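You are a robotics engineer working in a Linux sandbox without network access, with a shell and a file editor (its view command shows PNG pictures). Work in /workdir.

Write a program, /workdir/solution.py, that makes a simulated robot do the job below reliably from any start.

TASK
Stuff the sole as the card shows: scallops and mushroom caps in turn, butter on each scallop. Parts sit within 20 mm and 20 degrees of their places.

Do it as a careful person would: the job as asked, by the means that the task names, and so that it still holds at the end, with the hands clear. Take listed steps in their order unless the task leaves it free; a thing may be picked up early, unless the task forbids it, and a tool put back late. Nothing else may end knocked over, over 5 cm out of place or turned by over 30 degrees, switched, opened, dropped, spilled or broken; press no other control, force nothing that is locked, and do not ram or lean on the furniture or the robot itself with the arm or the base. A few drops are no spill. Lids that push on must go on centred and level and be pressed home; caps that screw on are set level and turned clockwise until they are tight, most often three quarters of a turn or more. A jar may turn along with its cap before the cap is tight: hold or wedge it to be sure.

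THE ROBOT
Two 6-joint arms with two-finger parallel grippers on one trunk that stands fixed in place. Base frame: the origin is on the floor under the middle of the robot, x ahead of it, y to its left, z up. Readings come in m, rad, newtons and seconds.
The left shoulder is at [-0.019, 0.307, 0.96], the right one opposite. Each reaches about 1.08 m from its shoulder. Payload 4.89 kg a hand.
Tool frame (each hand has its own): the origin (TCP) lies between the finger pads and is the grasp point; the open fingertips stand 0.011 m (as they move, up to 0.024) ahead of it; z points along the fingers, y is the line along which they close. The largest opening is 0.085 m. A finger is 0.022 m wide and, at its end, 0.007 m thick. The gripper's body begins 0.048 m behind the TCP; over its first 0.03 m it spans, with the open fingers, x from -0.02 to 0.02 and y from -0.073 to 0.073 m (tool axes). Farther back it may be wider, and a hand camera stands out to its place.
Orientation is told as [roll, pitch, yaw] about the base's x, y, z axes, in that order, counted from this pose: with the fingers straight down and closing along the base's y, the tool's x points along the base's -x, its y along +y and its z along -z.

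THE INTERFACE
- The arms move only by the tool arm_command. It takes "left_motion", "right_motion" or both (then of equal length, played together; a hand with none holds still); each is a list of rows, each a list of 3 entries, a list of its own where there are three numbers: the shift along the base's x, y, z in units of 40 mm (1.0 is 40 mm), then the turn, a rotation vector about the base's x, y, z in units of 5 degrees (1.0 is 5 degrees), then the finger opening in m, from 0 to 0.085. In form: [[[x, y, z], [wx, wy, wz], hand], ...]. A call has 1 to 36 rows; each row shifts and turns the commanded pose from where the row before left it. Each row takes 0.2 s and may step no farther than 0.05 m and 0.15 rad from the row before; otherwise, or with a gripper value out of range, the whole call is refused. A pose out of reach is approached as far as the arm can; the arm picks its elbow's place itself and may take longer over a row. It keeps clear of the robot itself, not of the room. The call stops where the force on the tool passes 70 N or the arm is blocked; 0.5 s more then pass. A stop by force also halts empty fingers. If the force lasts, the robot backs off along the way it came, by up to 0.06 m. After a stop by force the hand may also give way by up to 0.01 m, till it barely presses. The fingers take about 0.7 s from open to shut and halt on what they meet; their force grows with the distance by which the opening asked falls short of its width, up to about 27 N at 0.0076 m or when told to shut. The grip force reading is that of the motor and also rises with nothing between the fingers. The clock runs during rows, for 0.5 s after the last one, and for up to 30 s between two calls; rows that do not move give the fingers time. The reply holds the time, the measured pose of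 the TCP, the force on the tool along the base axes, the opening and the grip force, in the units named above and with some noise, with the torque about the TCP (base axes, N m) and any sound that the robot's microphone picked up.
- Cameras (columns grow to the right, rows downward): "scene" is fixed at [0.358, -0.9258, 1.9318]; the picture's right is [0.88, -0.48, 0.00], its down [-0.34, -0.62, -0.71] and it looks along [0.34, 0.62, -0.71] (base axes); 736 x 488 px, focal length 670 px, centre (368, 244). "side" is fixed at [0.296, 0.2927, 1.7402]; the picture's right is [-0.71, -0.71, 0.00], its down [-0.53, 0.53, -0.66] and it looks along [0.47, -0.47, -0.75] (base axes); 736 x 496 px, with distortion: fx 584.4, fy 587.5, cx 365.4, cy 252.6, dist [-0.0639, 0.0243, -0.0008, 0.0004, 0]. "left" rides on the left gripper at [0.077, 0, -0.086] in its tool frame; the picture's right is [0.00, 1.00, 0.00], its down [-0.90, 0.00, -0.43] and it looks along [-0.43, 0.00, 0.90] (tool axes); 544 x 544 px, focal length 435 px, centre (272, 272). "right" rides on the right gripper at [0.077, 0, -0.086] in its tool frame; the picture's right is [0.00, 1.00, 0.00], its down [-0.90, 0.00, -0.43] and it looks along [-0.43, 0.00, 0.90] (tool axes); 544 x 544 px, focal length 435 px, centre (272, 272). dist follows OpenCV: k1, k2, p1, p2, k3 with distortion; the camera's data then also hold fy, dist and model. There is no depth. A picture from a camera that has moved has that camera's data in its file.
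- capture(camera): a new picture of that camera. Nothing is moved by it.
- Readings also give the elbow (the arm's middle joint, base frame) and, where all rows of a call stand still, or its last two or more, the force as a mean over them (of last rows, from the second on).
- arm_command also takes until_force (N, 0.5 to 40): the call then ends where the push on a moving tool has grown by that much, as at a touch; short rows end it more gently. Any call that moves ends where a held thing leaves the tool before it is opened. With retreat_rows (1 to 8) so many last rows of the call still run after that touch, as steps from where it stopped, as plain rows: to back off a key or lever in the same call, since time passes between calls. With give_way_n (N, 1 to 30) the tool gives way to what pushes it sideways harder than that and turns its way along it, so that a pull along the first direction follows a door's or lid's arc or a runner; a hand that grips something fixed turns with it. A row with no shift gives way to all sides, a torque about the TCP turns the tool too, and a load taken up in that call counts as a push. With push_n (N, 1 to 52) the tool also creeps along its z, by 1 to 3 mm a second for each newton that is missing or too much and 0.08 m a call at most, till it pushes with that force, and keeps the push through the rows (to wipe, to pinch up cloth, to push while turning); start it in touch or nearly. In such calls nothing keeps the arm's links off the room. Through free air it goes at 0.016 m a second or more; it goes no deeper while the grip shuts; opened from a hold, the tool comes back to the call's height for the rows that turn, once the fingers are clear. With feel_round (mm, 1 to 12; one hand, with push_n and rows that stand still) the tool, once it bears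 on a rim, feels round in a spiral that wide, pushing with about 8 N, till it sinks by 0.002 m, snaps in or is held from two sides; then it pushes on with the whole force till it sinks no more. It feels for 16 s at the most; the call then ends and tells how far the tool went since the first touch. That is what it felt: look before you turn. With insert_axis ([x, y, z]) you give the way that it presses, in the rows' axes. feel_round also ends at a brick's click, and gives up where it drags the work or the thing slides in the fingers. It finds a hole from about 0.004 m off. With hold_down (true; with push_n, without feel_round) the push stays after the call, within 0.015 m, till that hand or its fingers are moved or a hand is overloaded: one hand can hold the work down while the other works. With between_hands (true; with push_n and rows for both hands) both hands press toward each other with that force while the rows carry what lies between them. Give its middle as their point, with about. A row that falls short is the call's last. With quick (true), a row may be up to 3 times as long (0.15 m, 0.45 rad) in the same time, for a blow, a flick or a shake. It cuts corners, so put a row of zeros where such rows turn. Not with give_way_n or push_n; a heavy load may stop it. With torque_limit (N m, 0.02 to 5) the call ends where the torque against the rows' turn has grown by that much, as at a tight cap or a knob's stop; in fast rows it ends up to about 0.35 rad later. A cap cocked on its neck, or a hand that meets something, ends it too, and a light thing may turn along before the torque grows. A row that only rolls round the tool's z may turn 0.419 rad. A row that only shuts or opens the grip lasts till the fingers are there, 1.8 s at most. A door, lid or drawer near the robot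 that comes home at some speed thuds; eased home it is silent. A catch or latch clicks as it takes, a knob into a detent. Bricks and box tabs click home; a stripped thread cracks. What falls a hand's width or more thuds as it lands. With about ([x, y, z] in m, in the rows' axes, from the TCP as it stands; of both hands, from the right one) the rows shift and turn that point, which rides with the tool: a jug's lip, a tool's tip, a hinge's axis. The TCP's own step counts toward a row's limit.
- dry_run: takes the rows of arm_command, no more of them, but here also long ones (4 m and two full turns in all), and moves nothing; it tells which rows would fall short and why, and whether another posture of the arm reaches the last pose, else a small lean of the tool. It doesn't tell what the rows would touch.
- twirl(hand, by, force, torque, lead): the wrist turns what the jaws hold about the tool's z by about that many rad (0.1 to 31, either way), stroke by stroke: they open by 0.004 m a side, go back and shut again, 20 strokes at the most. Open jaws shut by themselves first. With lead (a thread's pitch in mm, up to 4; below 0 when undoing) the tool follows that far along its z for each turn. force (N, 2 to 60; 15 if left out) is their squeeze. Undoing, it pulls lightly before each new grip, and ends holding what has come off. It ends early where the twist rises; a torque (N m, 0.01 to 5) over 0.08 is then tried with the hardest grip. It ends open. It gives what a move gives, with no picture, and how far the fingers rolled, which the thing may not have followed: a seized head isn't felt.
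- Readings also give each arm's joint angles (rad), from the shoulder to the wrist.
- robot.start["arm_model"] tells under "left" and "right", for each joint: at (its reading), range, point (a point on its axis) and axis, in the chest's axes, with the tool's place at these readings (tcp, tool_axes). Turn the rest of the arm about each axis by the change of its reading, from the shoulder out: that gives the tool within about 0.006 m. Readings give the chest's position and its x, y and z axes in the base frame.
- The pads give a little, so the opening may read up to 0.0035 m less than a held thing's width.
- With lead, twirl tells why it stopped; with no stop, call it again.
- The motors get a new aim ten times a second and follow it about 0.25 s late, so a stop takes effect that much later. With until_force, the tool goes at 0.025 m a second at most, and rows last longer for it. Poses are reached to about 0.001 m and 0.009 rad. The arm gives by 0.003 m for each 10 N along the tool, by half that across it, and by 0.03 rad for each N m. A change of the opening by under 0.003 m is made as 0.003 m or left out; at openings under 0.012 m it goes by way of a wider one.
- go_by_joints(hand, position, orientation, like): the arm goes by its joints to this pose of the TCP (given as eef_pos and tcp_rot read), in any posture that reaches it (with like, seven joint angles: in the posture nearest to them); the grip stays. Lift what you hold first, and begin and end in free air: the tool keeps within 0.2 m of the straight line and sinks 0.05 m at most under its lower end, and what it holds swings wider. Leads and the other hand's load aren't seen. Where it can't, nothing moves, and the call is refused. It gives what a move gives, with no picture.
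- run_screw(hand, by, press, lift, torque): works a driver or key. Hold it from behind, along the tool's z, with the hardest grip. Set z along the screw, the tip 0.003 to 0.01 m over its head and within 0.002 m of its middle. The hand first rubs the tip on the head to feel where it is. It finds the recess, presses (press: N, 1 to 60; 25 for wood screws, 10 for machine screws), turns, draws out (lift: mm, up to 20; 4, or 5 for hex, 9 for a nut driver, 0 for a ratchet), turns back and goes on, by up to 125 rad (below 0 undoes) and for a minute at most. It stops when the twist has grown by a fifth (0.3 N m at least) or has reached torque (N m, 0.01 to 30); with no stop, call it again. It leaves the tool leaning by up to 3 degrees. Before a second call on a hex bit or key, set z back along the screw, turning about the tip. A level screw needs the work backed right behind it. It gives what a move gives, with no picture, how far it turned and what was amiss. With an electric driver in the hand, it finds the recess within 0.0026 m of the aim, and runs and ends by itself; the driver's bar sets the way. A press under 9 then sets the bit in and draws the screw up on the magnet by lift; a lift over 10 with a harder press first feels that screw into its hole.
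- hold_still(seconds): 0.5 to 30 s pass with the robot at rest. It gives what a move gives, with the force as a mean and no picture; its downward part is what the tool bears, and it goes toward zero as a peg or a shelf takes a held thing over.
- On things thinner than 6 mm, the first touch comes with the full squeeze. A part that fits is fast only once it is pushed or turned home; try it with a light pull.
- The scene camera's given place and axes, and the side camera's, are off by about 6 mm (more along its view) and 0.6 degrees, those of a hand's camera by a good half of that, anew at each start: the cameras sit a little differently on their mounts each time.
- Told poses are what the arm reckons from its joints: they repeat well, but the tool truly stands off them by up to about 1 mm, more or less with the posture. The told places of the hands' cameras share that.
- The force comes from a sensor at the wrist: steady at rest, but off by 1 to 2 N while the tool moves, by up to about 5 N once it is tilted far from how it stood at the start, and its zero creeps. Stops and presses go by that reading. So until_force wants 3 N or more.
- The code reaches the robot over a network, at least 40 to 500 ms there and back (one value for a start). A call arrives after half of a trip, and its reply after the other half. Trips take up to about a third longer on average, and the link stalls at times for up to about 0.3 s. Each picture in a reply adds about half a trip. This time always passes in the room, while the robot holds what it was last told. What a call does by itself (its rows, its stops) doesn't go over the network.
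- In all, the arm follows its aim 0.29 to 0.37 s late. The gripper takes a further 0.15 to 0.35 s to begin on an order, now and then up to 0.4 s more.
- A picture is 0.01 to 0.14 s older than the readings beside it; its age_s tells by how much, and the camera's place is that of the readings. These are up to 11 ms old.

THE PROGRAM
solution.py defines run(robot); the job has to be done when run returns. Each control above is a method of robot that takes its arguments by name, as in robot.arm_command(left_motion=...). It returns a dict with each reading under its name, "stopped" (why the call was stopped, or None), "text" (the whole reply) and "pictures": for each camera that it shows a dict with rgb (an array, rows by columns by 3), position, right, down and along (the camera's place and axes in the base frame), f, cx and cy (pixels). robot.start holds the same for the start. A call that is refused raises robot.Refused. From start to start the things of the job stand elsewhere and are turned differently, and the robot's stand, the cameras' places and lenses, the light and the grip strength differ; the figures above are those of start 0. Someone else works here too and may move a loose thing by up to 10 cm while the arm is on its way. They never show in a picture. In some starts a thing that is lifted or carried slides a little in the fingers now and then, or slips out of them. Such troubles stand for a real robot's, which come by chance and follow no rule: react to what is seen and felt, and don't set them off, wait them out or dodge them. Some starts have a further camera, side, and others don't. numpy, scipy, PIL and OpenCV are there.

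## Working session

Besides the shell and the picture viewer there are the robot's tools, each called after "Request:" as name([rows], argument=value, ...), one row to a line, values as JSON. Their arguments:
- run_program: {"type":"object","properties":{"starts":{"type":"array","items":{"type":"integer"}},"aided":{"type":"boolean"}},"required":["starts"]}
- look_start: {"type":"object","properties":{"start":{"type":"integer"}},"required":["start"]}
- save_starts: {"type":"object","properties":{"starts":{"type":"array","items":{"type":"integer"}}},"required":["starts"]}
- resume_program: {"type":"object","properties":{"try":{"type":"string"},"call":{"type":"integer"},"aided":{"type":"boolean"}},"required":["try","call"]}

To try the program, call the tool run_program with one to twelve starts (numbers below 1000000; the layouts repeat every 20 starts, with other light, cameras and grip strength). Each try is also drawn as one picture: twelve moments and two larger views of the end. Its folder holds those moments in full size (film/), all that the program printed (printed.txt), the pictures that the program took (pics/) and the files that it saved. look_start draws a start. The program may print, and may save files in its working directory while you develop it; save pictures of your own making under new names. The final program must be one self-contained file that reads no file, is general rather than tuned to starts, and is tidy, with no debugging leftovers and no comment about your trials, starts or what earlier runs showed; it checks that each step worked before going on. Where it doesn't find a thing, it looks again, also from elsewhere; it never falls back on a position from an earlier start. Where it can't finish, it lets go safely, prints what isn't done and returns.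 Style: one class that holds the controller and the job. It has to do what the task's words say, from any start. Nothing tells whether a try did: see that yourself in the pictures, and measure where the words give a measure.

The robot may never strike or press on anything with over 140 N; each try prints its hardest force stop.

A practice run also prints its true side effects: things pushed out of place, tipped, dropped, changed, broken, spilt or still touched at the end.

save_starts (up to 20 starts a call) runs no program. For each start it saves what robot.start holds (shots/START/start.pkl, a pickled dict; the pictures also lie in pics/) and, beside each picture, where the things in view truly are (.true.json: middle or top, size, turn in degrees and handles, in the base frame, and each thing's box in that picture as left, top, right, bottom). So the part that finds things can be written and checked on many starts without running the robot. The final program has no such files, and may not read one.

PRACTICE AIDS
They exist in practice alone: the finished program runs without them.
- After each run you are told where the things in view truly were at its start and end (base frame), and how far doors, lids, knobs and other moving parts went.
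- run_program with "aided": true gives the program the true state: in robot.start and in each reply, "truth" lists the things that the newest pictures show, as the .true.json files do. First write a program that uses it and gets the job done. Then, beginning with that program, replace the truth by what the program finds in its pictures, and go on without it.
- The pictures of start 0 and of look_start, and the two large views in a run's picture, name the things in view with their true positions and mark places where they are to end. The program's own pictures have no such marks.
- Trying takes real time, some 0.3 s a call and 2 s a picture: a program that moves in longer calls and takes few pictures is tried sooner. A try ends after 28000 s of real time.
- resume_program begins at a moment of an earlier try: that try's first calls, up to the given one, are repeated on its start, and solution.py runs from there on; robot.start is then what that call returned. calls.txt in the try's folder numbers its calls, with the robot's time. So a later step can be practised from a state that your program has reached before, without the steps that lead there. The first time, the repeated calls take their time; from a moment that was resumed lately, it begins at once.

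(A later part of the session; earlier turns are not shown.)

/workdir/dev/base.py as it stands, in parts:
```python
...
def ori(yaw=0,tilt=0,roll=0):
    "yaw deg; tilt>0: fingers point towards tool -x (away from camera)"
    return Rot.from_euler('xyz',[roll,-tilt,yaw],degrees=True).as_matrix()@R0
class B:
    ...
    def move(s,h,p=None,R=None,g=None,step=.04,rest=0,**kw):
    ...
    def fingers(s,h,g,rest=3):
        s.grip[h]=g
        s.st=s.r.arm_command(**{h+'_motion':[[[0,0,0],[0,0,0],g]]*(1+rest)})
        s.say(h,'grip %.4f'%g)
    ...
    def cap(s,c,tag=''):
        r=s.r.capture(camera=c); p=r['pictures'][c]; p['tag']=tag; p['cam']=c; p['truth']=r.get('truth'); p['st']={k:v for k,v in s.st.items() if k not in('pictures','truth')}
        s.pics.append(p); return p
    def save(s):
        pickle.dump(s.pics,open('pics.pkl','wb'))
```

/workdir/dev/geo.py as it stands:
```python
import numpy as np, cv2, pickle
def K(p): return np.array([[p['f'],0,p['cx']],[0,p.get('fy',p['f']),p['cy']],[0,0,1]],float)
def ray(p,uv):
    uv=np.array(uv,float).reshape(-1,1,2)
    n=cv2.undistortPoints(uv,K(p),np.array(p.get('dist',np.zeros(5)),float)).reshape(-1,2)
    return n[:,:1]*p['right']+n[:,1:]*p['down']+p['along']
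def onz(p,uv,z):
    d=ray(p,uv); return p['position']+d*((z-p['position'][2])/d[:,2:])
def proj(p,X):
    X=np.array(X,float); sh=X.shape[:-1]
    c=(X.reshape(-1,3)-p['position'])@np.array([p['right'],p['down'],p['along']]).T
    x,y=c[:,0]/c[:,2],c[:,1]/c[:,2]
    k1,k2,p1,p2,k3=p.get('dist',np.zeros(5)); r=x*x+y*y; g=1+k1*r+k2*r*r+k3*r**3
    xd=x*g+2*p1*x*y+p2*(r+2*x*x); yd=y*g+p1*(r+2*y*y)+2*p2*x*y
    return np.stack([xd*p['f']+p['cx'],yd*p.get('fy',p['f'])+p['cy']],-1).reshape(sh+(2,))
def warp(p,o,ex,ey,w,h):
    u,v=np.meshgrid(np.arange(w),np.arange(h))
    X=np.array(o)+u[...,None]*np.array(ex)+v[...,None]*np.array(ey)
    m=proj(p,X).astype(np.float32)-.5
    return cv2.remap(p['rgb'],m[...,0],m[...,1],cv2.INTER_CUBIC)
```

```bash
cd /workdir; ls runs/003_start16 runs/003_start16/pics; cut -c1-220 runs/003_start16/printed.txt | head -40; cut -c1-160 runs/003_start16/calls.txt | head -8
cat > dev/mont.py <<'EOF'
import sys,pickle,numpy as np,cv2
from PIL import Image
def mont(ims,cols,out,scale=1):
    h=max(i.shape[0] for i in ims); w=max(i.shape[1] for i in ims)
    W=np.zeros((h*((len(ims)+cols-1)//cols),w*cols,3),np.uint8)
    for k,i in enumerate(ims): W[k//cols*h:k//cols*h+i.shape[0],k%cols*w:k%cols*w+i.shape[1]]=i
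    if scale!=1: W=cv2.resize(W,None,fx=scale,fy=scale,interpolation=cv2.INTER_AREA)
    Image.fromarray(W).save(out)
if __name__=='__main__':
    P=pickle.load(open(sys.argv[1]+'/pics.pkl','rb'))
    mont([P[i]['rgb'] for i in eval(sys.argv[2])],int(sys.argv[3]),'/tmp/m.png',float(sys.argv[4]) if len(sys.argv)>4 else 1)
EOF
python3 dev/mont.py runs/003_start16 "[1,3,4,7,8,10]" 3
```

```text
runs/003_start16:
calls.txt
film
film.png
pics
pics.pkl
printed.txt
solution.py

runs/003_start16/pics:
000_left.json
000_left.png
000_right.json
000_right.png
000_scene.json
000_scene.png
000_side.json
000_side.png
002_right.json
002_right.png
004_right.json
004_right.png
007_right.json
007_right.png
009_right.json
009_right.png
011_right.json
011_right.png
012_scene.json
012_scene.png
013_side.json
013_side.png
016_left.json
016_left.png
019_left.json
019_left.png
021_left.json
021_left.png
024_left.json
024_left.png
026_left.json
026_left.png
028_left.json
028_left.png
move [ 0.68 -0.4   1.12] t 2.4 None [0.68, -0.3997, 1.1197] [0.002, 0.0, -0.002] F [0.3, -0.5, 0.7] o 0.0853 g 0.0 []
move [ 0.68 -0.4   1.08] t 4.3 None [0.6796, -0.4003, 1.0801] [-0.001, 0.438, 0.007] F [-0.3, -0.6, 0.0] o 0.0853 g 0.2 []
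move [ 0.74 -0.4   1.1 ] t 7.5 None [0.7392, -0.4009, 1.1006] [-0.002, -0.785, 0.002] F [0.6, -0.4, 0.5] o 0.0853 g 0.1 []
move [ 0.82 -0.4   1.06] t 9.3 None [0.8206, -0.3995, 1.0592] [0.005, -0.874, -0.003] F [-0.2, -1.1, 1.2] o 0.0853 g 0.1 []
move [ 0.84 -0.43  1.05] t 10.9 None [0.8399, -0.4305, 1.0505] [0.002, -0.873, 0.136] F [0.3, -0.6, 1.2] o 0.0853 g 0.1 []
move [ 0.55 -0.45  1.15] t 14.0 None [0.5502, -0.4493, 1.1495] [-0.002, -0.007, 0.0] F [0.3, -0.2, 0.6] o 0.0853 g 0.1 []
move [0.7  0.03 1.16] t 16.3 None [0.6538, 0.021, 1.1561] [0.0, 0.342, 0.0] F [0.2, 0.2, -0.3] o 0.0853 g 0.1 []
move [0.72 0.01 1.1 ] t 18.9 None [0.72, 0.0093, 1.0994] [0.004, 0.44, 0.841] F [-0.7, 0.0, 0.3] o 0.0853 g 0.0 []
move [ 0.76 -0.03  1.04] t 20.9 None [0.759, -0.0296, 1.0402] [-0.004, 0.433, 0.838] F [-0.3, 0.5, 0.4] o 0.0853 g 0.0 []
move [0.73 0.   1.04] t 22.4 None [0.7312, 0.0002, 1.0403] [-0.002, 0.436, 0.829] F [-0.2, 0.4, -0.2] o 0.0853 g 0.0 []
move [0.7  0.03 1.04] t 24.0 None [0.6992, 0.0295, 1.0397] [-0.001, 0.436, 0.838] F [-0.1, 0.3, 0.3] o 0.0853 g 0.1 []
move [0.67 0.06 1.04] t 25.6 None [0.6702, 0.0606, 1.0405] [0.004, 0.443, 0.841] F [0.2, 0.8, 0.2] o 0.0853 g 0.0 []
t: 25.6
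left_eef_pos: [0.6702, 0.0606, 1.0405]
left_tcp_rot: [0.004, 0.443, 0.841]
left_wrist_force: [0.2, 0.8, 0.2]
left_moment: [-0.07, 0.03, 0.03]
left_opening: 0.0853
left_grasp_force: 0.0
left_joint angles: [0.211, 0.588, 0.0, 1.061, 1.417, 1.192, 1.007]
left_elbow: [0.2889, 0.3641, 1.313]
right_eef_pos: [0.5504, -0.4491, 1.1496]
right_tcp_rot: [-0.002, 0.0, 0.002]
right_wrist_force: [-0.8, -0.5, 1.0]
right_moment: [0.1, -0.12, 0.0]
right_opening: 0.0853
right_grasp_force: 0.1
right_joint angles: [-0.335, -0.045, 0.0, 1.599, 1.553, 1.573, -0.337]
right_elbow: [0.044, -0.4071, 1.3849]
left joints allow a turn about the tool's z of: [4.014, -1.92]
chest position: [0.0001, 0.0001, 0.96]
chest axes: [[1.0, 0.0, -0.0001], [0.0, 1.0, 0.0], [0.0001, 0.0, 1.0]]
{'stopped': None, 'text': 'left hand would fall short: row 1 (row 1: joint 3 at its end (1 is at the shoulder); short by 0.268 m and 0.0 rad; no clear posture reaches the last pose from here)', 'left hand would fall shor
1 2.4 s arm_command
2 2.5 s capture
3 4.3 s arm_command
4 4.5 s capture
5 7.5 s arm_command
6 7.7 s capture
7 9.3 s arm_command
8 9.5 s capture
```

View /tmp/m.png

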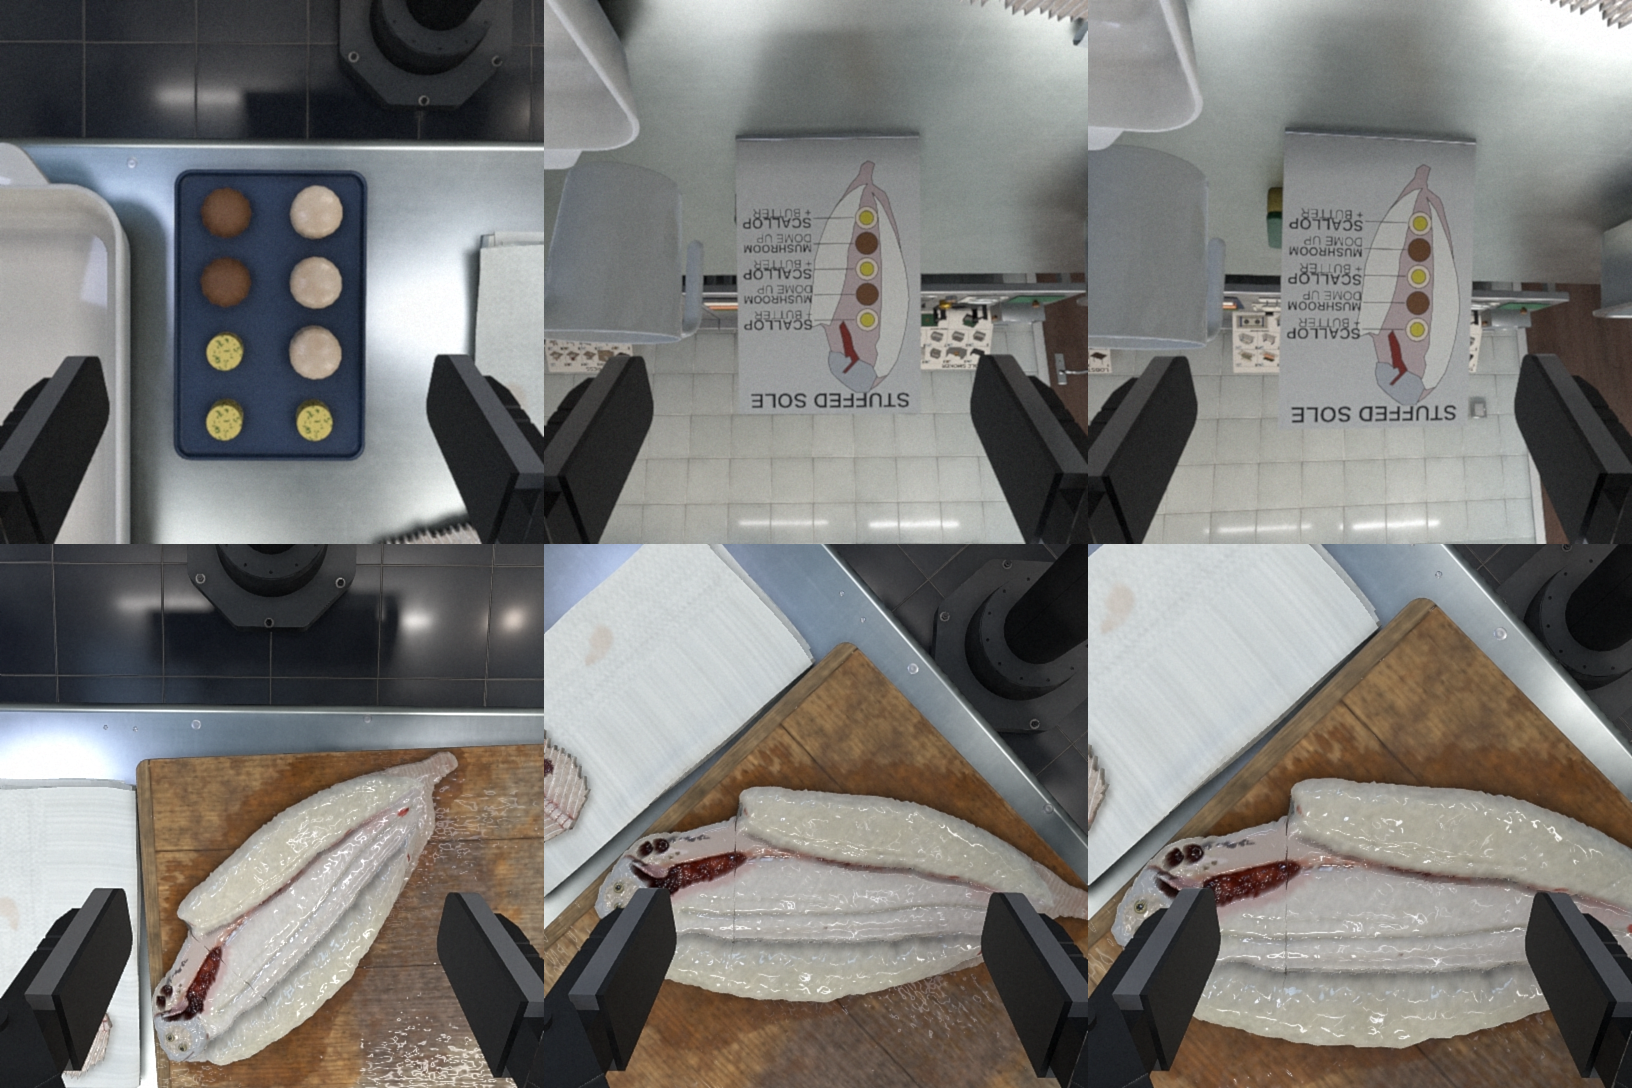

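```bash
cd /workdir/dev; cat > c1.py <<'EOF'
from geo import *
from mont import mont
from scipy.optimize import least_squares
from scipy.spatial.transform import Rotation as Rot
P=pickle.load(open('../runs/003_start16/pics.pkl','rb'))
# corners: TL,TR,BR,BL as the card is read
obs={3:[(376,413.5),(195,414),(193,138),(376,136)],4:[(383,429),(191,424),(198,131),(387,141)]}
def corners(q):
    R=Rot.from_euler('yz',q[3:5]).as_matrix(); w,h=q[5:7]
    return q[:3]+np.array([[0,w/2,h],[0,-w/2,h],[0,-w/2,0],[0,w/2,0]])@R.T
def res(q): return np.concatenate([(proj(P[i],corners(q))-o).ravel() for i,o in obs.items()]+[[(q[2]-.872)*3000]])
r=least_squares(res,[1,-.39,.872,.2,0,.125,.19]); print(r.x,r.fun.round(1))
C=corners(r.x); s=.0002
ex=(C[1]-C[0]); w=np.linalg.norm(ex); ey=C[3]-C[0]; h=np.linalg.norm(ey)
card=warp(P[3],C[0],ex/w*s,ey/h*s,int(w/s),int(h/s))
cv2.imwrite('card.png',card[...,::-1])
a=np.radians(-42); u=np.array([np.cos(a),np.sin(a),0]); v=np.array([u[1],-u[0],0]); S=.0004
c=np.array([.738,.029,.912])
f=warp(P[7],c+u*.17-v*.125,v*S,-u*S,625,950)
cv2.imwrite('fish.png',f[...,::-1])
mont([card,f],2,'/tmp/m.png')
EOF
python3 c1.py
```

```text
[ 1.00342902 -0.39062203  0.87202063  0.24180889  0.03201815  0.13990752
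  0.21202141] [ 2.1 -0.4  0.2 -0.8 -0.1  0.9 -1.5 -0.8 -1.3 -3.1 -0.4  4.   0.4 -0.5
  0.6  0.4  0.1]
```

View /tmp/m.png

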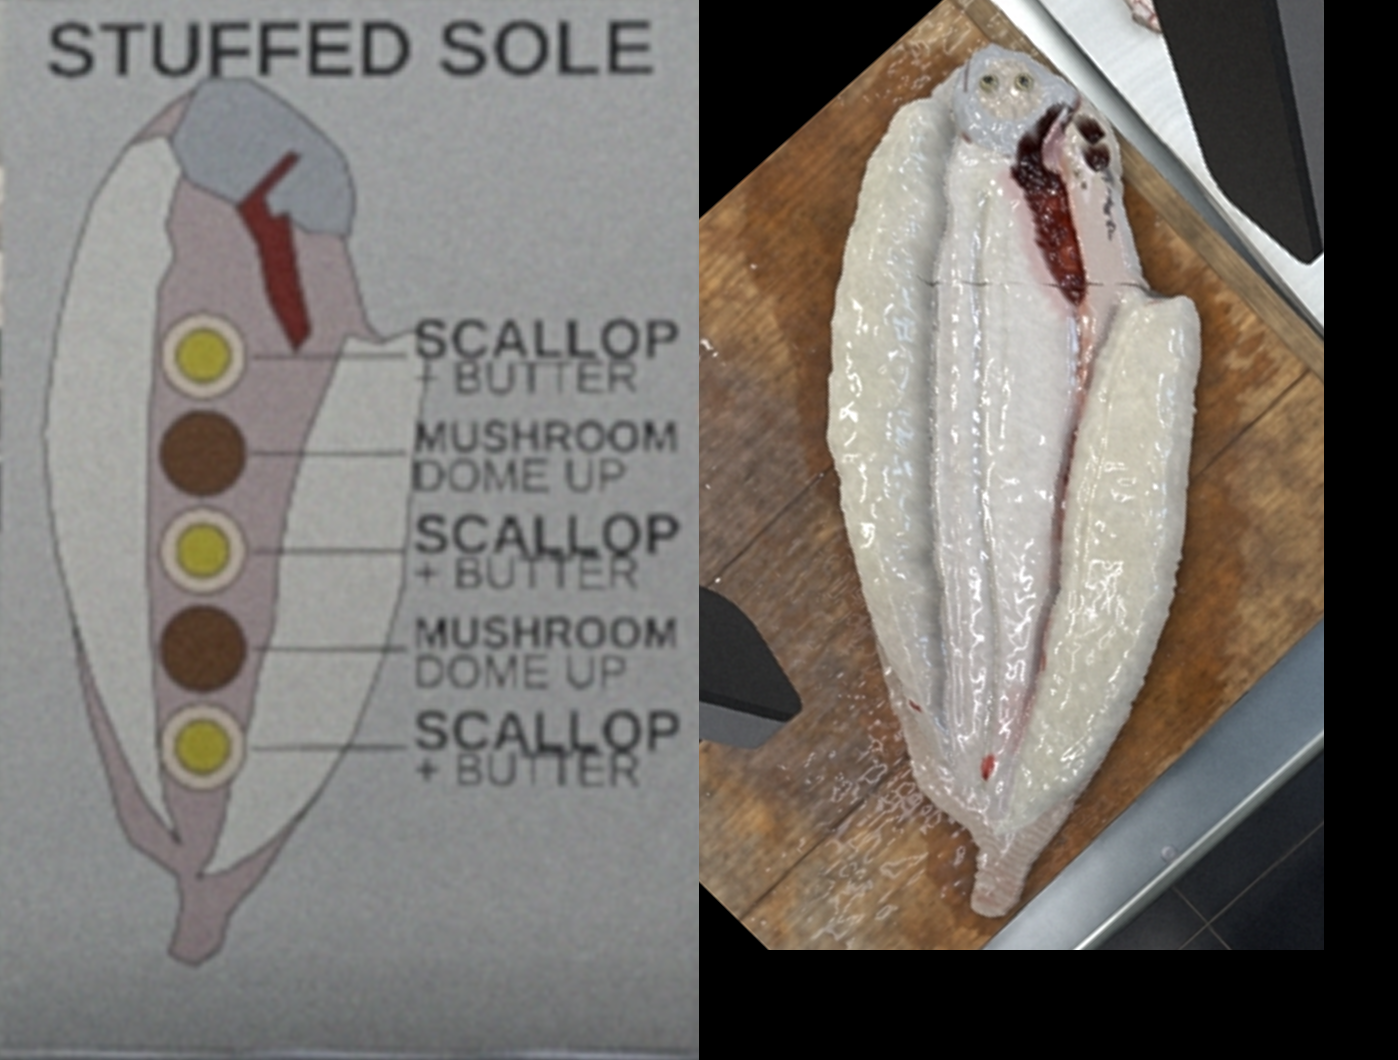

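```bash
cd /workdir/dev; cat > c2.py <<'EOF'
from geo import *
from mont import mont
from scipy.optimize import least_squares
from scipy import ndimage as ni
card=cv2.imread('card.png')[...,::-1].copy(); f=cv2.imread('fish.png')[...,::-1].copy()
O=np.array([(203,80),(245,79),(290,109),(330,143),(348,170),(356,205),(346,238),(356,285),(366,328),(382,341),(400,333),(418,331),(427,360),(422,410),(413,470),(408,540),(402,595),(385,660),(360,720),(330,780),(300,830),(270,870),(232,912),(220,950),(196,967),(169,954),(180,915),(175,878),(130,845),(112,800),(95,740),(75,640),(58,560),(48,480),(43,435),(48,380),(55,320),(70,255),(95,190),(130,143),(175,100)],float)
PL=np.array([(203,356),(203,454),(203,551),(203,649),(203,747)],float)
g=cv2.GaussianBlur(f,(0,0),1.5).astype(float)
sat=(g[...,0]-g[...,2])/(g[...,0]+g[...,2]+1)
m=((sat<.17)&(g.max(-1)>70)).astype(np.uint8)
m=ni.binary_fill_holes(cv2.morphologyEx(m,cv2.MORPH_OPEN,np.ones((9,9)))); lab,n=ni.label(m); m=lab==lab[450,280]
sd=ni.distance_transform_edt(~m)-ni.distance_transform_edt(m)
D=np.concatenate([np.linspace(a,b,int(np.linalg.norm(a-b)/8)+1,endpoint=False) for a,b in zip(O,np.roll(O,-1,0))])
def T(q,X):
    c,s=np.cos(q[2]),np.sin(q[2]); return ((X-PL[2])*q[3:5])@np.array([[c,s],[-s,c]])+q[:2]
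r=least_squares(lambda q:ni.map_coordinates(sd,T(q,D).T[::-1],order=1),[285,505,0,.98,.98],loss='cauchy',f_scale=2,x_scale=[1,1,.003,.003,.003]); print(r.x,np.median(abs(r.fun)))
cv2.polylines(card,[O.astype(np.int32)],True,(0,255,0),1)
cv2.polylines(f,[T(r.x,O).astype(np.int32)],True,(0,255,0),1)
for p in T(r.x,PL): cv2.circle(f,tuple(int(x) for x in p),42,(255,0,255),1)
a=np.radians(-42); u=np.array([np.cos(a),np.sin(a),0]); v=np.array([u[1],-u[0],0]); S=.0004
c=np.array([.738,.029,.912])
for p in T(r.x,PL): print((u*.17-v*.125+v*S*p[0]-u*S*p[1]).round(4))
M=(O-PL[2])*r.x[3:5]*.4
print([(round(-y),round(-x)) for x,y in M])
mont([card,f],2,'/tmp/m.png',.8)
EOF
python3 c2.py
```

```text
[ 2.88660583e+02  5.10258224e+02 -3.19717117e-02  9.82414444e-01
  9.86444504e-01] 2.0298005928487544
[ 0.0398 -0.0197  0.    ]
[0.0103 0.0052 0.    ]
[-0.019   0.0299  0.    ]
[-0.0485  0.0548  0.    ]
[-0.0781  0.0798  0.    ]
[(186, 0), (186, -17), (174, -34), (161, -50), (150, -57), (137, -60), (124, -56), (105, -60), (88, -64), (83, -70), (86, -77), (87, -84), (75, -88), (56, -86), (32, -83), (4, -81), (-17, -78), (-43, -72), (-67, -62), (-90, -50), (-110, -38), (-126, -26), (-142, -11), (-157, -7), (-164, 3), (-159, 13), (-144, 9), (-129, 11), (-116, 29), (-98, 36), (-75, 42), (-35, 50), (-4, 57), (28, 61), (46, 63), (67, 61), (91, 58), (117, 52), (142, 42), (161, 29), (178, 11)]
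```

View /tmp/m.png

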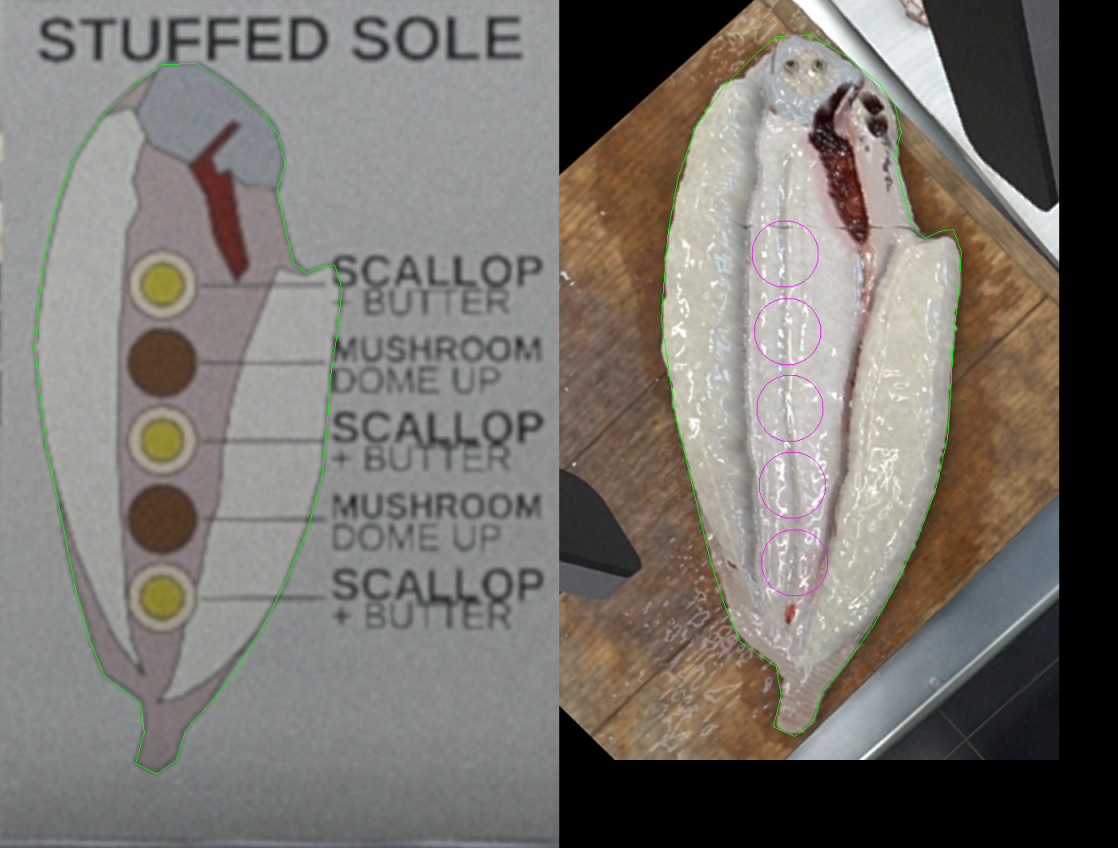

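```bash
cd /workdir/dev; cat > e2.py <<'EOF'
def run(robot):
    b=B(robot); say=b.say; b.say=lambda *a:None
    a=np.radians(-40.2); u=np.array([np.cos(a),np.sin(a)]); v=np.array([-u[1],u[0]]); c=np.array([.738-.019,.029+.030])
    R=ori(-40.2,0)
    def probe(xy,top=.955):
        b.move('left',[*xy,top],R,rest=1)
        st=b.move('left',[*xy,.919],R,step=.00101,until_force=3)
        z=st['left_eef_pos'][2]; out=(round((z-.024-.902)*1000,1),st['left_wrist_force'][2],str(st['stopped'])[:12])
        b.move('left',[*xy,top],R); return out,st
    b.move('left',[.75,.2,1.0],R,g=0,rest=4)
    o,st=probe([.75,.2]); print('board',o); print(st['text'])
    for k in (2,1,0,-1,-2):
        print(k,[probe(c+u*k*.0385+v*l)[0][:2] for l in (.034,.024,.010,0,-.010,-.024,-.034)])
    b.move('left',[.55,.3,1.15],ori())
    b.say=say
    for xy,w,z in (([.608,-.369],.034,.903),([.608,-.431],.034,.901),([.752,-.369],.024,.901)):
        b.move('right',[*xy,.97],ori(),g=w+.012,rest=2)
        b.cap('right')
        b.move('right',[*xy,z],ori(),step=.015,rest=1)
        for d in (-.001,0,.001,.002):
            b.fingers('right',w-d,5); b.say=lambda *a:None; b.fingers('right',w+.008); b.say=say
        b.cap('right')
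        b.move('right',[*xy,.97],ori())
    b.save()
EOF
cat base.py e2.py > ../solution.py
```

```text
(no output)
```

Request:
run_program(starts=[16], aided=true)

```text
start 16: the program ran to its end; ended at 325 s after 149 calls; force stops 0; side effects: herb butter broken; picture: runs/004_start16/film.png
truly, at the start (base frame, m): scallop middle [0.608, -0.369, 0.884], turned -90.0 degrees; mushroom cap middle [0.608, -0.431, 0.884], turned -90.0 degrees; scallop middle [0.656, -0.369, 0.884], turned -90.0 degrees; mushroom cap middle [0.656, -0.431, 0.884], turned -90.0 degrees; scallop middle [0.704, -0.369, 0.884], turned -90.0 degrees; butter round middle [0.704, -0.431, 0.881], turned -90.0 degrees; butter round middle [0.752, -0.369, 0.881], turned -90.0 degrees; butter round middle [0.752, -0.431, 0.881], turned -90.0 degrees; boned sole middle [0.738, 0.029, 0.91]; wooden chopping board middle [0.764, 0.16, 0.886], turned -87.0 degrees; white kitchen towel middle [0.767, -0.179, 0.874], its own corners [[0.62, -0.241, 0.876], [0.62, -0.116, 0.873], [0.63, -0.115, 0.88], [0.627, -0.236, 0.877]], 18% lying open; stuffing tray middle [0.68, -0.4, 0.874], turned -90.0 degrees
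truly, at the end (base frame, m): scallop middle [0.608, -0.369, 0.884], turned -90.0 degrees; mushroom cap middle [0.608, -0.431, 0.884], turned -90.0 degrees; scallop middle [0.656, -0.369, 0.884], turned -90.0 degrees; mushroom cap middle [0.656, -0.431, 0.884], turned -90.0 degrees; scallop middle [0.704, -0.369, 0.884], turned -90.0 degrees; butter round middle [0.704, -0.431, 0.881], turned -90.0 degrees; butter round middle [0.752, -0.368, 0.881], turned -90.0 degrees; butter round middle [0.752, -0.431, 0.881], turned -90.0 degrees; stuffing tray middle [0.68, -0.4, 0.874], turned -90.0 degrees; fish backbone middle [0.859, -0.235, 0.878]; white kitchen towel middle [0.767, -0.179, 0.874], its own corners [[0.62, -0.241, 0.876], [0.62, -0.116, 0.873], [0.63, -0.115, 0.88], [0.627, -0.236, 0.877]], 18% lying open; oven dish middle [0.77, -0.6, 0.895], turned 0.0 degrees; recipe card middle [1.04, -0.387, 0.974], turned -89.0 degrees; wrapping drawer middle [0.741, -0.62, 0.73], slid to 0.0 (shut 0.0, open 0.38); wooden chopping board middle [0.764, 0.16, 0.886], turned -87.0 degrees; boned sole middle [0.738, 0.028, 0.91]
truly, parts that move: cloth drawer slides from 0 (shut) to 380 (open) mm: 0 at the start, 0 to 0 on the way, 0 at the end; wrapping drawer slides from 0 (shut) to 380 (open) mm: 0 at the start, 0 to 0 on the way, 0 at the end
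ove [ 0.608 -0.369  0.903] t 261.4 None [0.6079, -0.369, 0.9038] [0.002, 0.0, -0.002] F [-0.3, -0.5, 0.8] o 0.046 g 0.0 []
grip 0.0350 t 263.8 None [0.6078, -0.369, 0.9038] [0.002, 0.0, -0.002] F [-0.2, -0.3, 0.8] o 0.0352 g 0.0 []
grip 0.0340 t 268.1 None [0.6079, -0.369, 0.9038] [0.002, 0.0, -0.002] F [0.0, -0.5, 0.9] o 0.034 g 0.1 []
grip 0.0330 t 272.5 None [0.6078, -0.369, 0.9038] [0.002, 0.0, -0.002] F [-0.2, -0.4, 0.9] o 0.034 g 1.2 []
grip 0.0320 t 276.9 None [0.6078, -0.369, 0.9039] [0.002, 0.0, -0.002] F [-0.2, -0.5, 1.0] o 0.0335 g 5.3 []
move [ 0.608 -0.369  0.97 ] t 280.5 None [0.6075, -0.3689, 0.9696] [-0.007, 0.0, 0.005] F [-0.2, -0.4, 1.0] o 0.042 g 0.0 []
move [ 0.608 -0.431  0.97 ] t 282.1 None [0.6082, -0.4304, 0.9696] [0.002, -0.001, -0.002] F [0.3, 0.1, 1.4] o 0.046 g 0.0 []
move [ 0.608 -0.431  0.901] t 284.3 None [0.6088, -0.4313, 0.9016] [0.0, -0.001, -0.002] F [0.0, -0.5, 1.2] o 0.046 g 0.0 []
grip 0.0350 t 286.6 None [0.6088, -0.4312, 0.9016] [0.0, -0.001, -0.002] F [-0.1, -0.4, 1.4] o 0.0348 g 0.1 []
grip 0.0340 t 291.0 None [0.6088, -0.4312, 0.9016] [0.0, -0.001, -0.002] F [-0.1, -0.5, 1.4] o 0.034 g 0.0 []
grip 0.0330 t 295.1 None [0.6088, -0.4312, 0.9016] [0.0, -0.001, -0.002] F [0.0, -0.3, 1.4] o 0.0335 g 1.3 []
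grip 0.0320 t 299.0 stopped in row 5 (right hand): the held thing left the tool; the commanded pose is now the measured one [0.6087, -0.4312, 0.9011] [0.0, -0.001, -0.002] F [0.4, -0.2, 0.9] o 0.0328 g 0.6 []
move [ 0.608 -0.431  0.97 ] t 302.4 None [0.6075, -0.4309, 0.9694] [0.0, -0.001, -0.002] F [0.1, -0.4, 0.1] o 0.042 g 0.1 []
move [ 0.752 -0.369  0.97 ] t 304.4 None [0.7523, -0.3689, 0.9702] [0.0, -0.001, -0.002] F [-0.1, -0.6, 0.4] o 0.036 g 0.1 []
move [ 0.752 -0.369  0.901] t 306.6 None [0.7522, -0.3686, 0.9012] [0.002, 0.0, 0.007] F [0.4, 0.3, 0.7] o 0.036 g 0.1 []
grip 0.0250 t 308.9 None [0.7523, -0.3685, 0.9013] [0.002, 0.0, 0.007] F [0.4, 0.2, 0.9] o 0.0252 g 0.1 []
grip 0.0240 t 313.2 None [0.7523, -0.3685, 0.9013] [0.002, 0.0, 0.007] F [0.3, 0.3, 0.9] o 0.024 g 0.0 []
grip 0.0230 t 317.6 None [0.7523, -0.3685, 0.9013] [0.002, 0.0, 0.007] F [0.5, 0.6, 0.6] o 0.0236 g 0.6 []
grip 0.0220 t 321.5 stopped in row 6 (right hand): the held thing left the tool; the commanded pose is now the measured one [0.7522, -0.3685, 0.9015] [0.002, 0.0, 0.007] F [0.6, 0.5, 1.0] o 0.0216 g 0.1 []
move [ 0.752 -0.369  0.97 ] t 324.9 None [0.7518, -0.3697, 0.9697] [0.002, -0.002, -0.002] F [0.0, -0.6, -0.1] o 0.0316 g 0.0 []
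```

```bash
cd /workdir; grep -v '^move\|^grip\|^right\|^chest' runs/004_start16/printed.txt | cut -c1-250 | sed 's/np.float64//g'; python3 dev/mont.py runs/004_start16 "[0,2,4,1,3,5]" 3 .9
```

```text
board (-0.1, 1.5, 'stopped in r')
t: 11.7
left_eef_pos: [0.7499, 0.1999, 0.9259]
left_tcp_rot: [0.0, -0.002, -0.704]
left_wrist_force: [-0.4, 0.7, 1.5]
left_moment: [-0.09, -0.01, 0.03]
left_opening: 0.0
left_grasp_force: 26.7
left_joint angles: [0.122, 0.614, 0.0, 1.321, 1.936, 1.571, -0.581]
left_elbow: [0.302, 0.3831, 1.3071]
left joints allow a turn about the tool's z of: [2.443, -3.491]
stopped in row 31 (left hand): the force on the tool changed by as much as was asked; the commanded pose now lies on the row's line, as far along as the tool got
2 [(21.3, 2.1), (18.7, 1.7), (10.8, 2.0), (10.6, 1.5), (11.1, 1.6), (10.8, 1.5), (10.5, 2.0)]
1 [(21.5, 2.1), (18.3, 2.5), (10.7, 2.3), (10.4, 2.1), (10.8, 2.4), (10.7, 1.9), (11.4, 2.0)]
0 [(21.2, 1.7), (17.8, 2.4), (10.8, 1.6), (10.3, 1.9), (10.9, 1.8), (10.7, 2.2), (13.5, 2.7)]
-1 [(17.3, 2.9), (17.0, 1.9), (10.0, 1.6), (9.7, 1.6), (10.1, 2.1), (10.2, 1.7), (14.0, 1.9)]
-2 [(8.6, 2.3), (11.8, 1.8), (8.5, 1.4), (7.9, 2.2), (8.3, 1.5), (11.9, 1.9), (13.4, 1.9)]
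```

View /tmp/m.png

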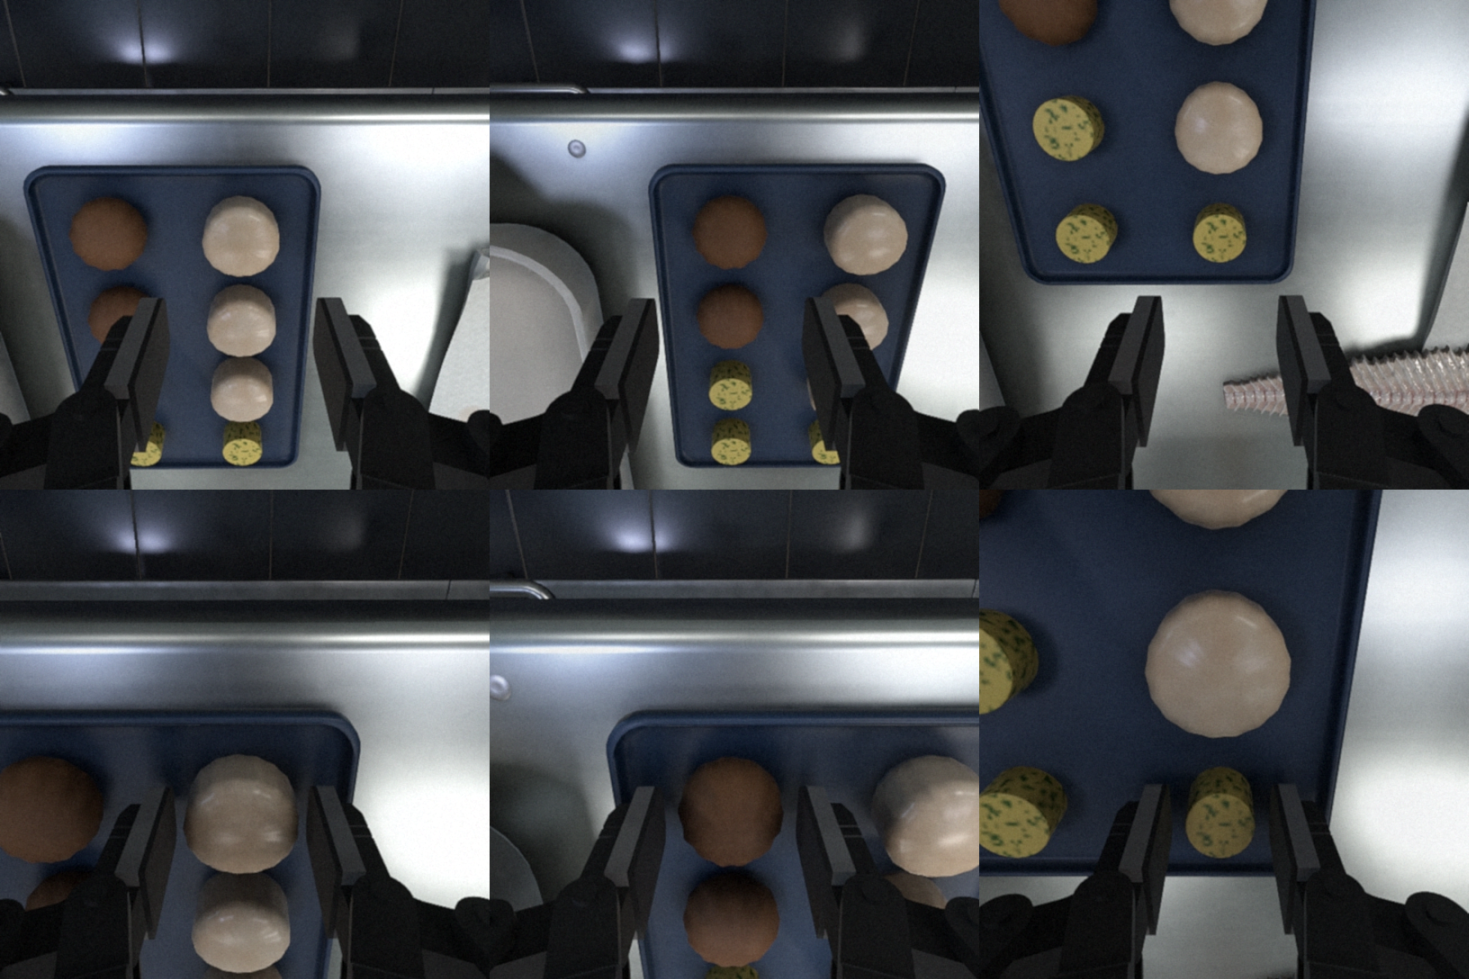

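```bash
cd /workdir/dev; cat > e3.py <<'EOF'
def run(robot):
    b=B(robot); say=b.say; b.say=lambda *a:None
    b.move('right',[.53,-.40,1.0],ori(0,60))
    b.move('right',[.565,-.40,.915],ori(0,60),rest=2,step=.02); b.cap('right')
    b.move('right',[.60,-.431,.922],ori(0,60),rest=2,step=.02); b.cap('right')
    b.move('right',[.60,-.369,.922],ori(0,60),rest=2,step=.02); b.cap('right')
    b.move('right',[.53,-.40,1.05],ori(0,60))
    for xy,w,z,d in (([.608,-.369],.034,.905,.0004),([.656,-.369],.034,.905,.0008),([.704,-.369],.034,.905,.0012),([.608,-.431],.034,.899,.0006),([.656,-.431],.034,.899,.0012),([.752,-.369],.024,.901,.0004),([.752,-.431],.024,.901,.0007),([.704,-.431],.024,.901,.001)):
        b.move('right',[*xy,.96],ori(),g=w+.012,rest=2)
        b.move('right',[*xy,z],ori(),step=.015,rest=1)
        b.fingers('right',w+.003,0)
        b.fingers('right',w-d,3); s=b.st; o=[(s['right_opening'],s['right_grasp_force'],s['stopped'])]
        s=b.move('right',[*xy,z+.03],ori(),step=.015,rest=3); o.append((s['right_opening'],s['right_grasp_force'],s['stopped']))
        s=robot.arm_command(right_motion=[[[0,1.,0],[0,0,0],w-d]]*2+[[[0,-1.,0],[0,0,0],w-d]]*2+[[[0,0,0],[0,0,0],w-d]]*3); b.st=s; o.append((s['right_opening'],s['right_grasp_force'],s['stopped']))
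        p=b.cap('right'); t=max([t for t in p['truth'] if t['name'][:3] in('sca','mus','but')],key=lambda t:t['centre'][2])
        print(w,d,o,s['right_eef_pos'],t['name'],t['centre'],t['tilt'],t['size'])
        b.move('right',[*xy,z],ori(),step=.01,rest=1)
        b.fingers('right',w+.008)
        b.move('right',[*xy,.96],ori())
    b.cap('right')
    b.save()
EOF
cat base.py e3.py > ../solution.py
```

```text
(no output)
```

Request:
run_program(starts=[16], aided=true)

```text
start 16: the program ran to its end; ended at 137 s after 89 calls; force stops 0; side effects: none; picture: runs/005_start16/film.png
truly, at the start (base frame, m): scallop middle [0.608, -0.369, 0.884], turned -90.0 degrees; mushroom cap middle [0.608, -0.431, 0.884], turned -90.0 degrees; scallop middle [0.656, -0.369, 0.884], turned -90.0 degrees; mushroom cap middle [0.656, -0.431, 0.884], turned -90.0 degrees; scallop middle [0.704, -0.369, 0.884], turned -90.0 degrees; butter round middle [0.704, -0.431, 0.881], turned -90.0 degrees; butter round middle [0.752, -0.369, 0.881], turned -90.0 degrees; butter round middle [0.752, -0.431, 0.881], turned -90.0 degrees; boned sole middle [0.738, 0.029, 0.91]; wooden chopping board middle [0.764, 0.16, 0.886], turned -87.0 degrees; white kitchen towel middle [0.767, -0.179, 0.874], its own corners [[0.62, -0.241, 0.876], [0.62, -0.116, 0.873], [0.63, -0.115, 0.88], [0.627, -0.236, 0.877]], 18% lying open; stuffing tray middle [0.68, -0.4, 0.874], turned -90.0 degrees
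truly, at the end (base frame, m): scallop middle [0.608, -0.369, 0.884], turned -90.0 degrees; mushroom cap middle [0.608, -0.431, 0.884], turned -90.0 degrees; scallop middle [0.656, -0.369, 0.884], turned -90.0 degrees; mushroom cap middle [0.657, -0.431, 0.884], turned -91.0 degrees; scallop middle [0.704, -0.369, 0.884], turned -90.0 degrees; butter round middle [0.703, -0.43, 0.881], turned -90.0 degrees; butter round middle [0.752, -0.369, 0.881], turned -90.0 degrees; butter round middle [0.752, -0.43, 0.881], turned -90.0 degrees; stuffing tray middle [0.68, -0.4, 0.874], turned -90.0 degrees; oven dish middle [0.77, -0.6, 0.895], turned 0.0 degrees; fish backbone middle [0.859, -0.235, 0.878]; white kitchen towel middle [0.767, -0.179, 0.874], its own corners [[0.62, -0.241, 0.876], [0.62, -0.116, 0.873], [0.63, -0.115, 0.88], [0.627, -0.236, 0.877]], 18% lying open; wrapping drawer middle [0.741, -0.62, 0.73], slid to 0.0 (shut 0.0, open 0.38); recipe card middle [1.04, -0.387, 0.974], turned -89.0 degrees; boned sole middle [0.738, 0.029, 0.91]; wooden chopping board middle [0.764, 0.16, 0.886], turned -87.0 degrees
truly, parts that move: wrapping drawer slides from 0 (shut) to 380 (open) mm: 0 at the start, 0 to 0 on the way, 0 at the end; cloth drawer slides from 0 (shut) to 380 (open) mm: 0 at the start, 0 to 0 on the way, 0 at the end
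0.034 0.0004 [(0.034, 1.6, None), (0.034, 0.7, None), (0.034, 1.1, None)] [0.608, -0.3694, 0.9344] scallop [0.608, -0.369, 0.913] 0 [0.034, 0.034, 0.021]
0.034 0.0008 [(0.034, 0.1, None), (0.034, 0.4, None), (0.034, 0.5, None)] [0.6559, -0.3692, 0.9345] scallop [0.656, -0.369, 0.913] 0 [0.034, 0.034, 0.021]
0.034 0.0012 [(0.0335, 2.0, None), (0.0335, 2.3, None), (0.0335, 2.6, None)] [0.7043, -0.3693, 0.9354] scallop [0.704, -0.369, 0.914] 1 [0.034, 0.034, 0.021]
0.034 0.0006 [(0.0335, 0.8, None), (0.0335, 0.3, None), (0.0335, 0.7, None)] [0.6076, -0.4306, 0.9286] mushroom cap [0.607, -0.431, 0.914] 1 [0.034, 0.034, 0.021]
0.034 0.0012 [(0.0332, 1.7, None), (0.0332, 1.4, None), (0.0332, 1.4, None)] [0.6559, -0.4315, 0.9289] mushroom cap [0.657, -0.431, 0.914] 0 [0.034, 0.034, 0.021]
0.024 0.0004 [(0.024, 0.0, None), (0.024, 0.0, None), (0.024, 0.1, None)] [0.7524, -0.3693, 0.931] scallop [0.608, -0.369, 0.884] 0 [0.034, 0.034, 0.021]
0.024 0.0007 [(0.0236, 0.9, None), (0.0236, 1.2, None), (0.0236, 1.1, None)] [0.752, -0.4306, 0.9305] butter round [0.752, -0.43, 0.912] 1 [0.024, 0.024, 0.015]
0.024 0.001 [(0.0236, 0.5, None), (0.0236, 0.5, None), (0.0236, 0.9, None)] [0.7043, -0.4308, 0.9315] butter round [0.704, -0.43, 0.912] 0 [0.024, 0.024, 0.015]
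```

```bash
cd /workdir; python3 dev/mont.py runs/005_start16 "[0,1,2]" 3 1
```

```text
(no output)
```

View /tmp/m.png

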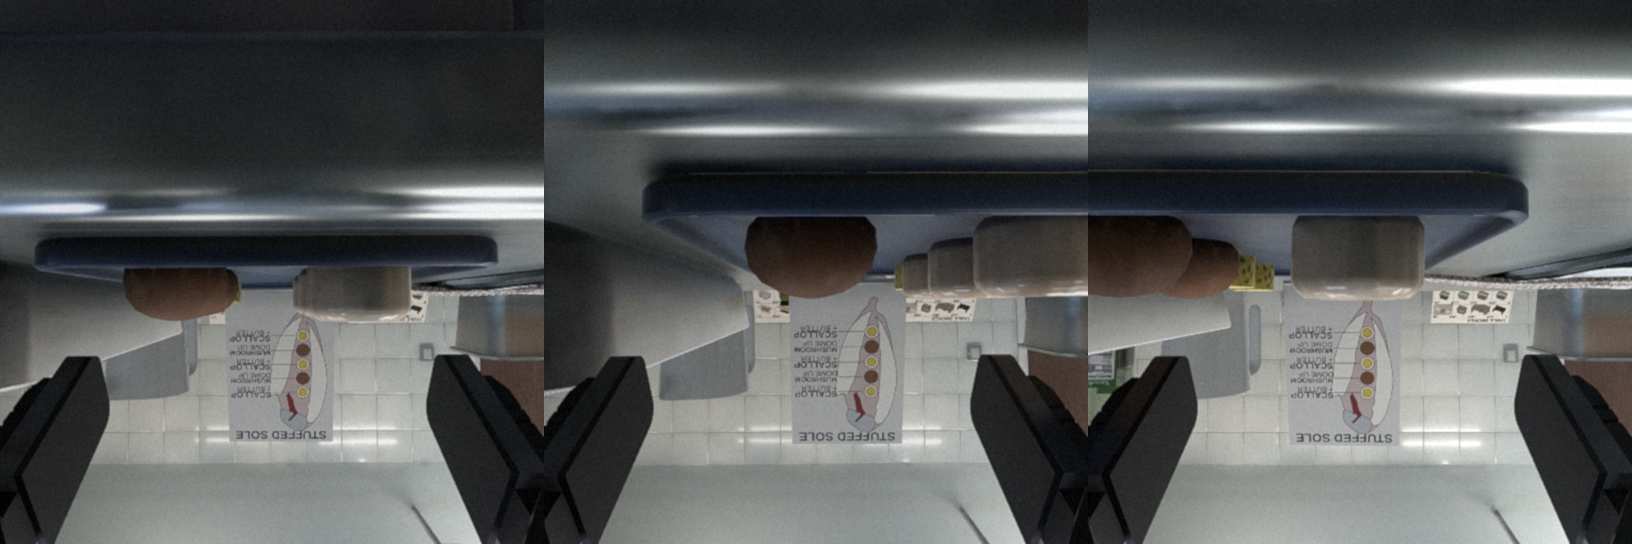

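```bash
cd /workdir/dev; cat > e4.py <<'EOF'
def run(robot):
    b=B(robot); say=b.say; b.say=lambda *a:None; L=open('log.txt','w')
    T=[t for t in robot.start['truth'] if t['name'][:3] in('sca','mus','but')]
    S=[t for t in T if t['name'][0]=='s']; M=[t for t in T if t['name'][0]=='m']; U=[t for t in T if t['name'][0]=='b']
    for t,yaw,ds in ((U[0],0,np.arange(.4,2.3,.1)),(U[1],7,np.arange(.4,2.3,.1)),(U[2],11,np.arange(.4,2.3,.1)),(S[0],0,np.arange(.4,4,.2)),(S[1],11,[1.2]*8),(M[0],0,np.arange(.4,4,.2)),(M[1],11,[1.4]*8)):
        xy=t['centre'][:2]; w=t['size'][0]; z=.901; R=ori(t['yaw']+90+yaw)
        b.move('right',[*xy,.96],R,g=w+.012,rest=2)
        b.move('right',[*xy,z],R,step=.015,rest=1)
        o=[]
        for d in ds:
            b.fingers('right',w+.003,0)
            b.fingers('right',w-d/1000,0); s=b.st
            r=[s]+[robot.hold_still(seconds=.5) for _ in range(2)]
            o.append('%.1f:%.1f/%.1f%s'%(d,r[-1]['right_opening']*1000,np.mean([x['right_grasp_force'] for x in r]),'!' if any(x['stopped'] for x in r) else ''))
        print(t['name'][:3],yaw,' '.join(o),file=L,flush=True)
        b.fingers('right',w+.008)
        b.move('right',[*xy,.96],R)
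    b.move('right',[S[1]['centre'][0],S[1]['centre'][1]-.03,1.02],ori(0,-20),g=.085,rest=2)
    b.cap('right')
    b.save()
EOF
cat base.py e4.py > ../solution.py
```

```text
(no output)
```

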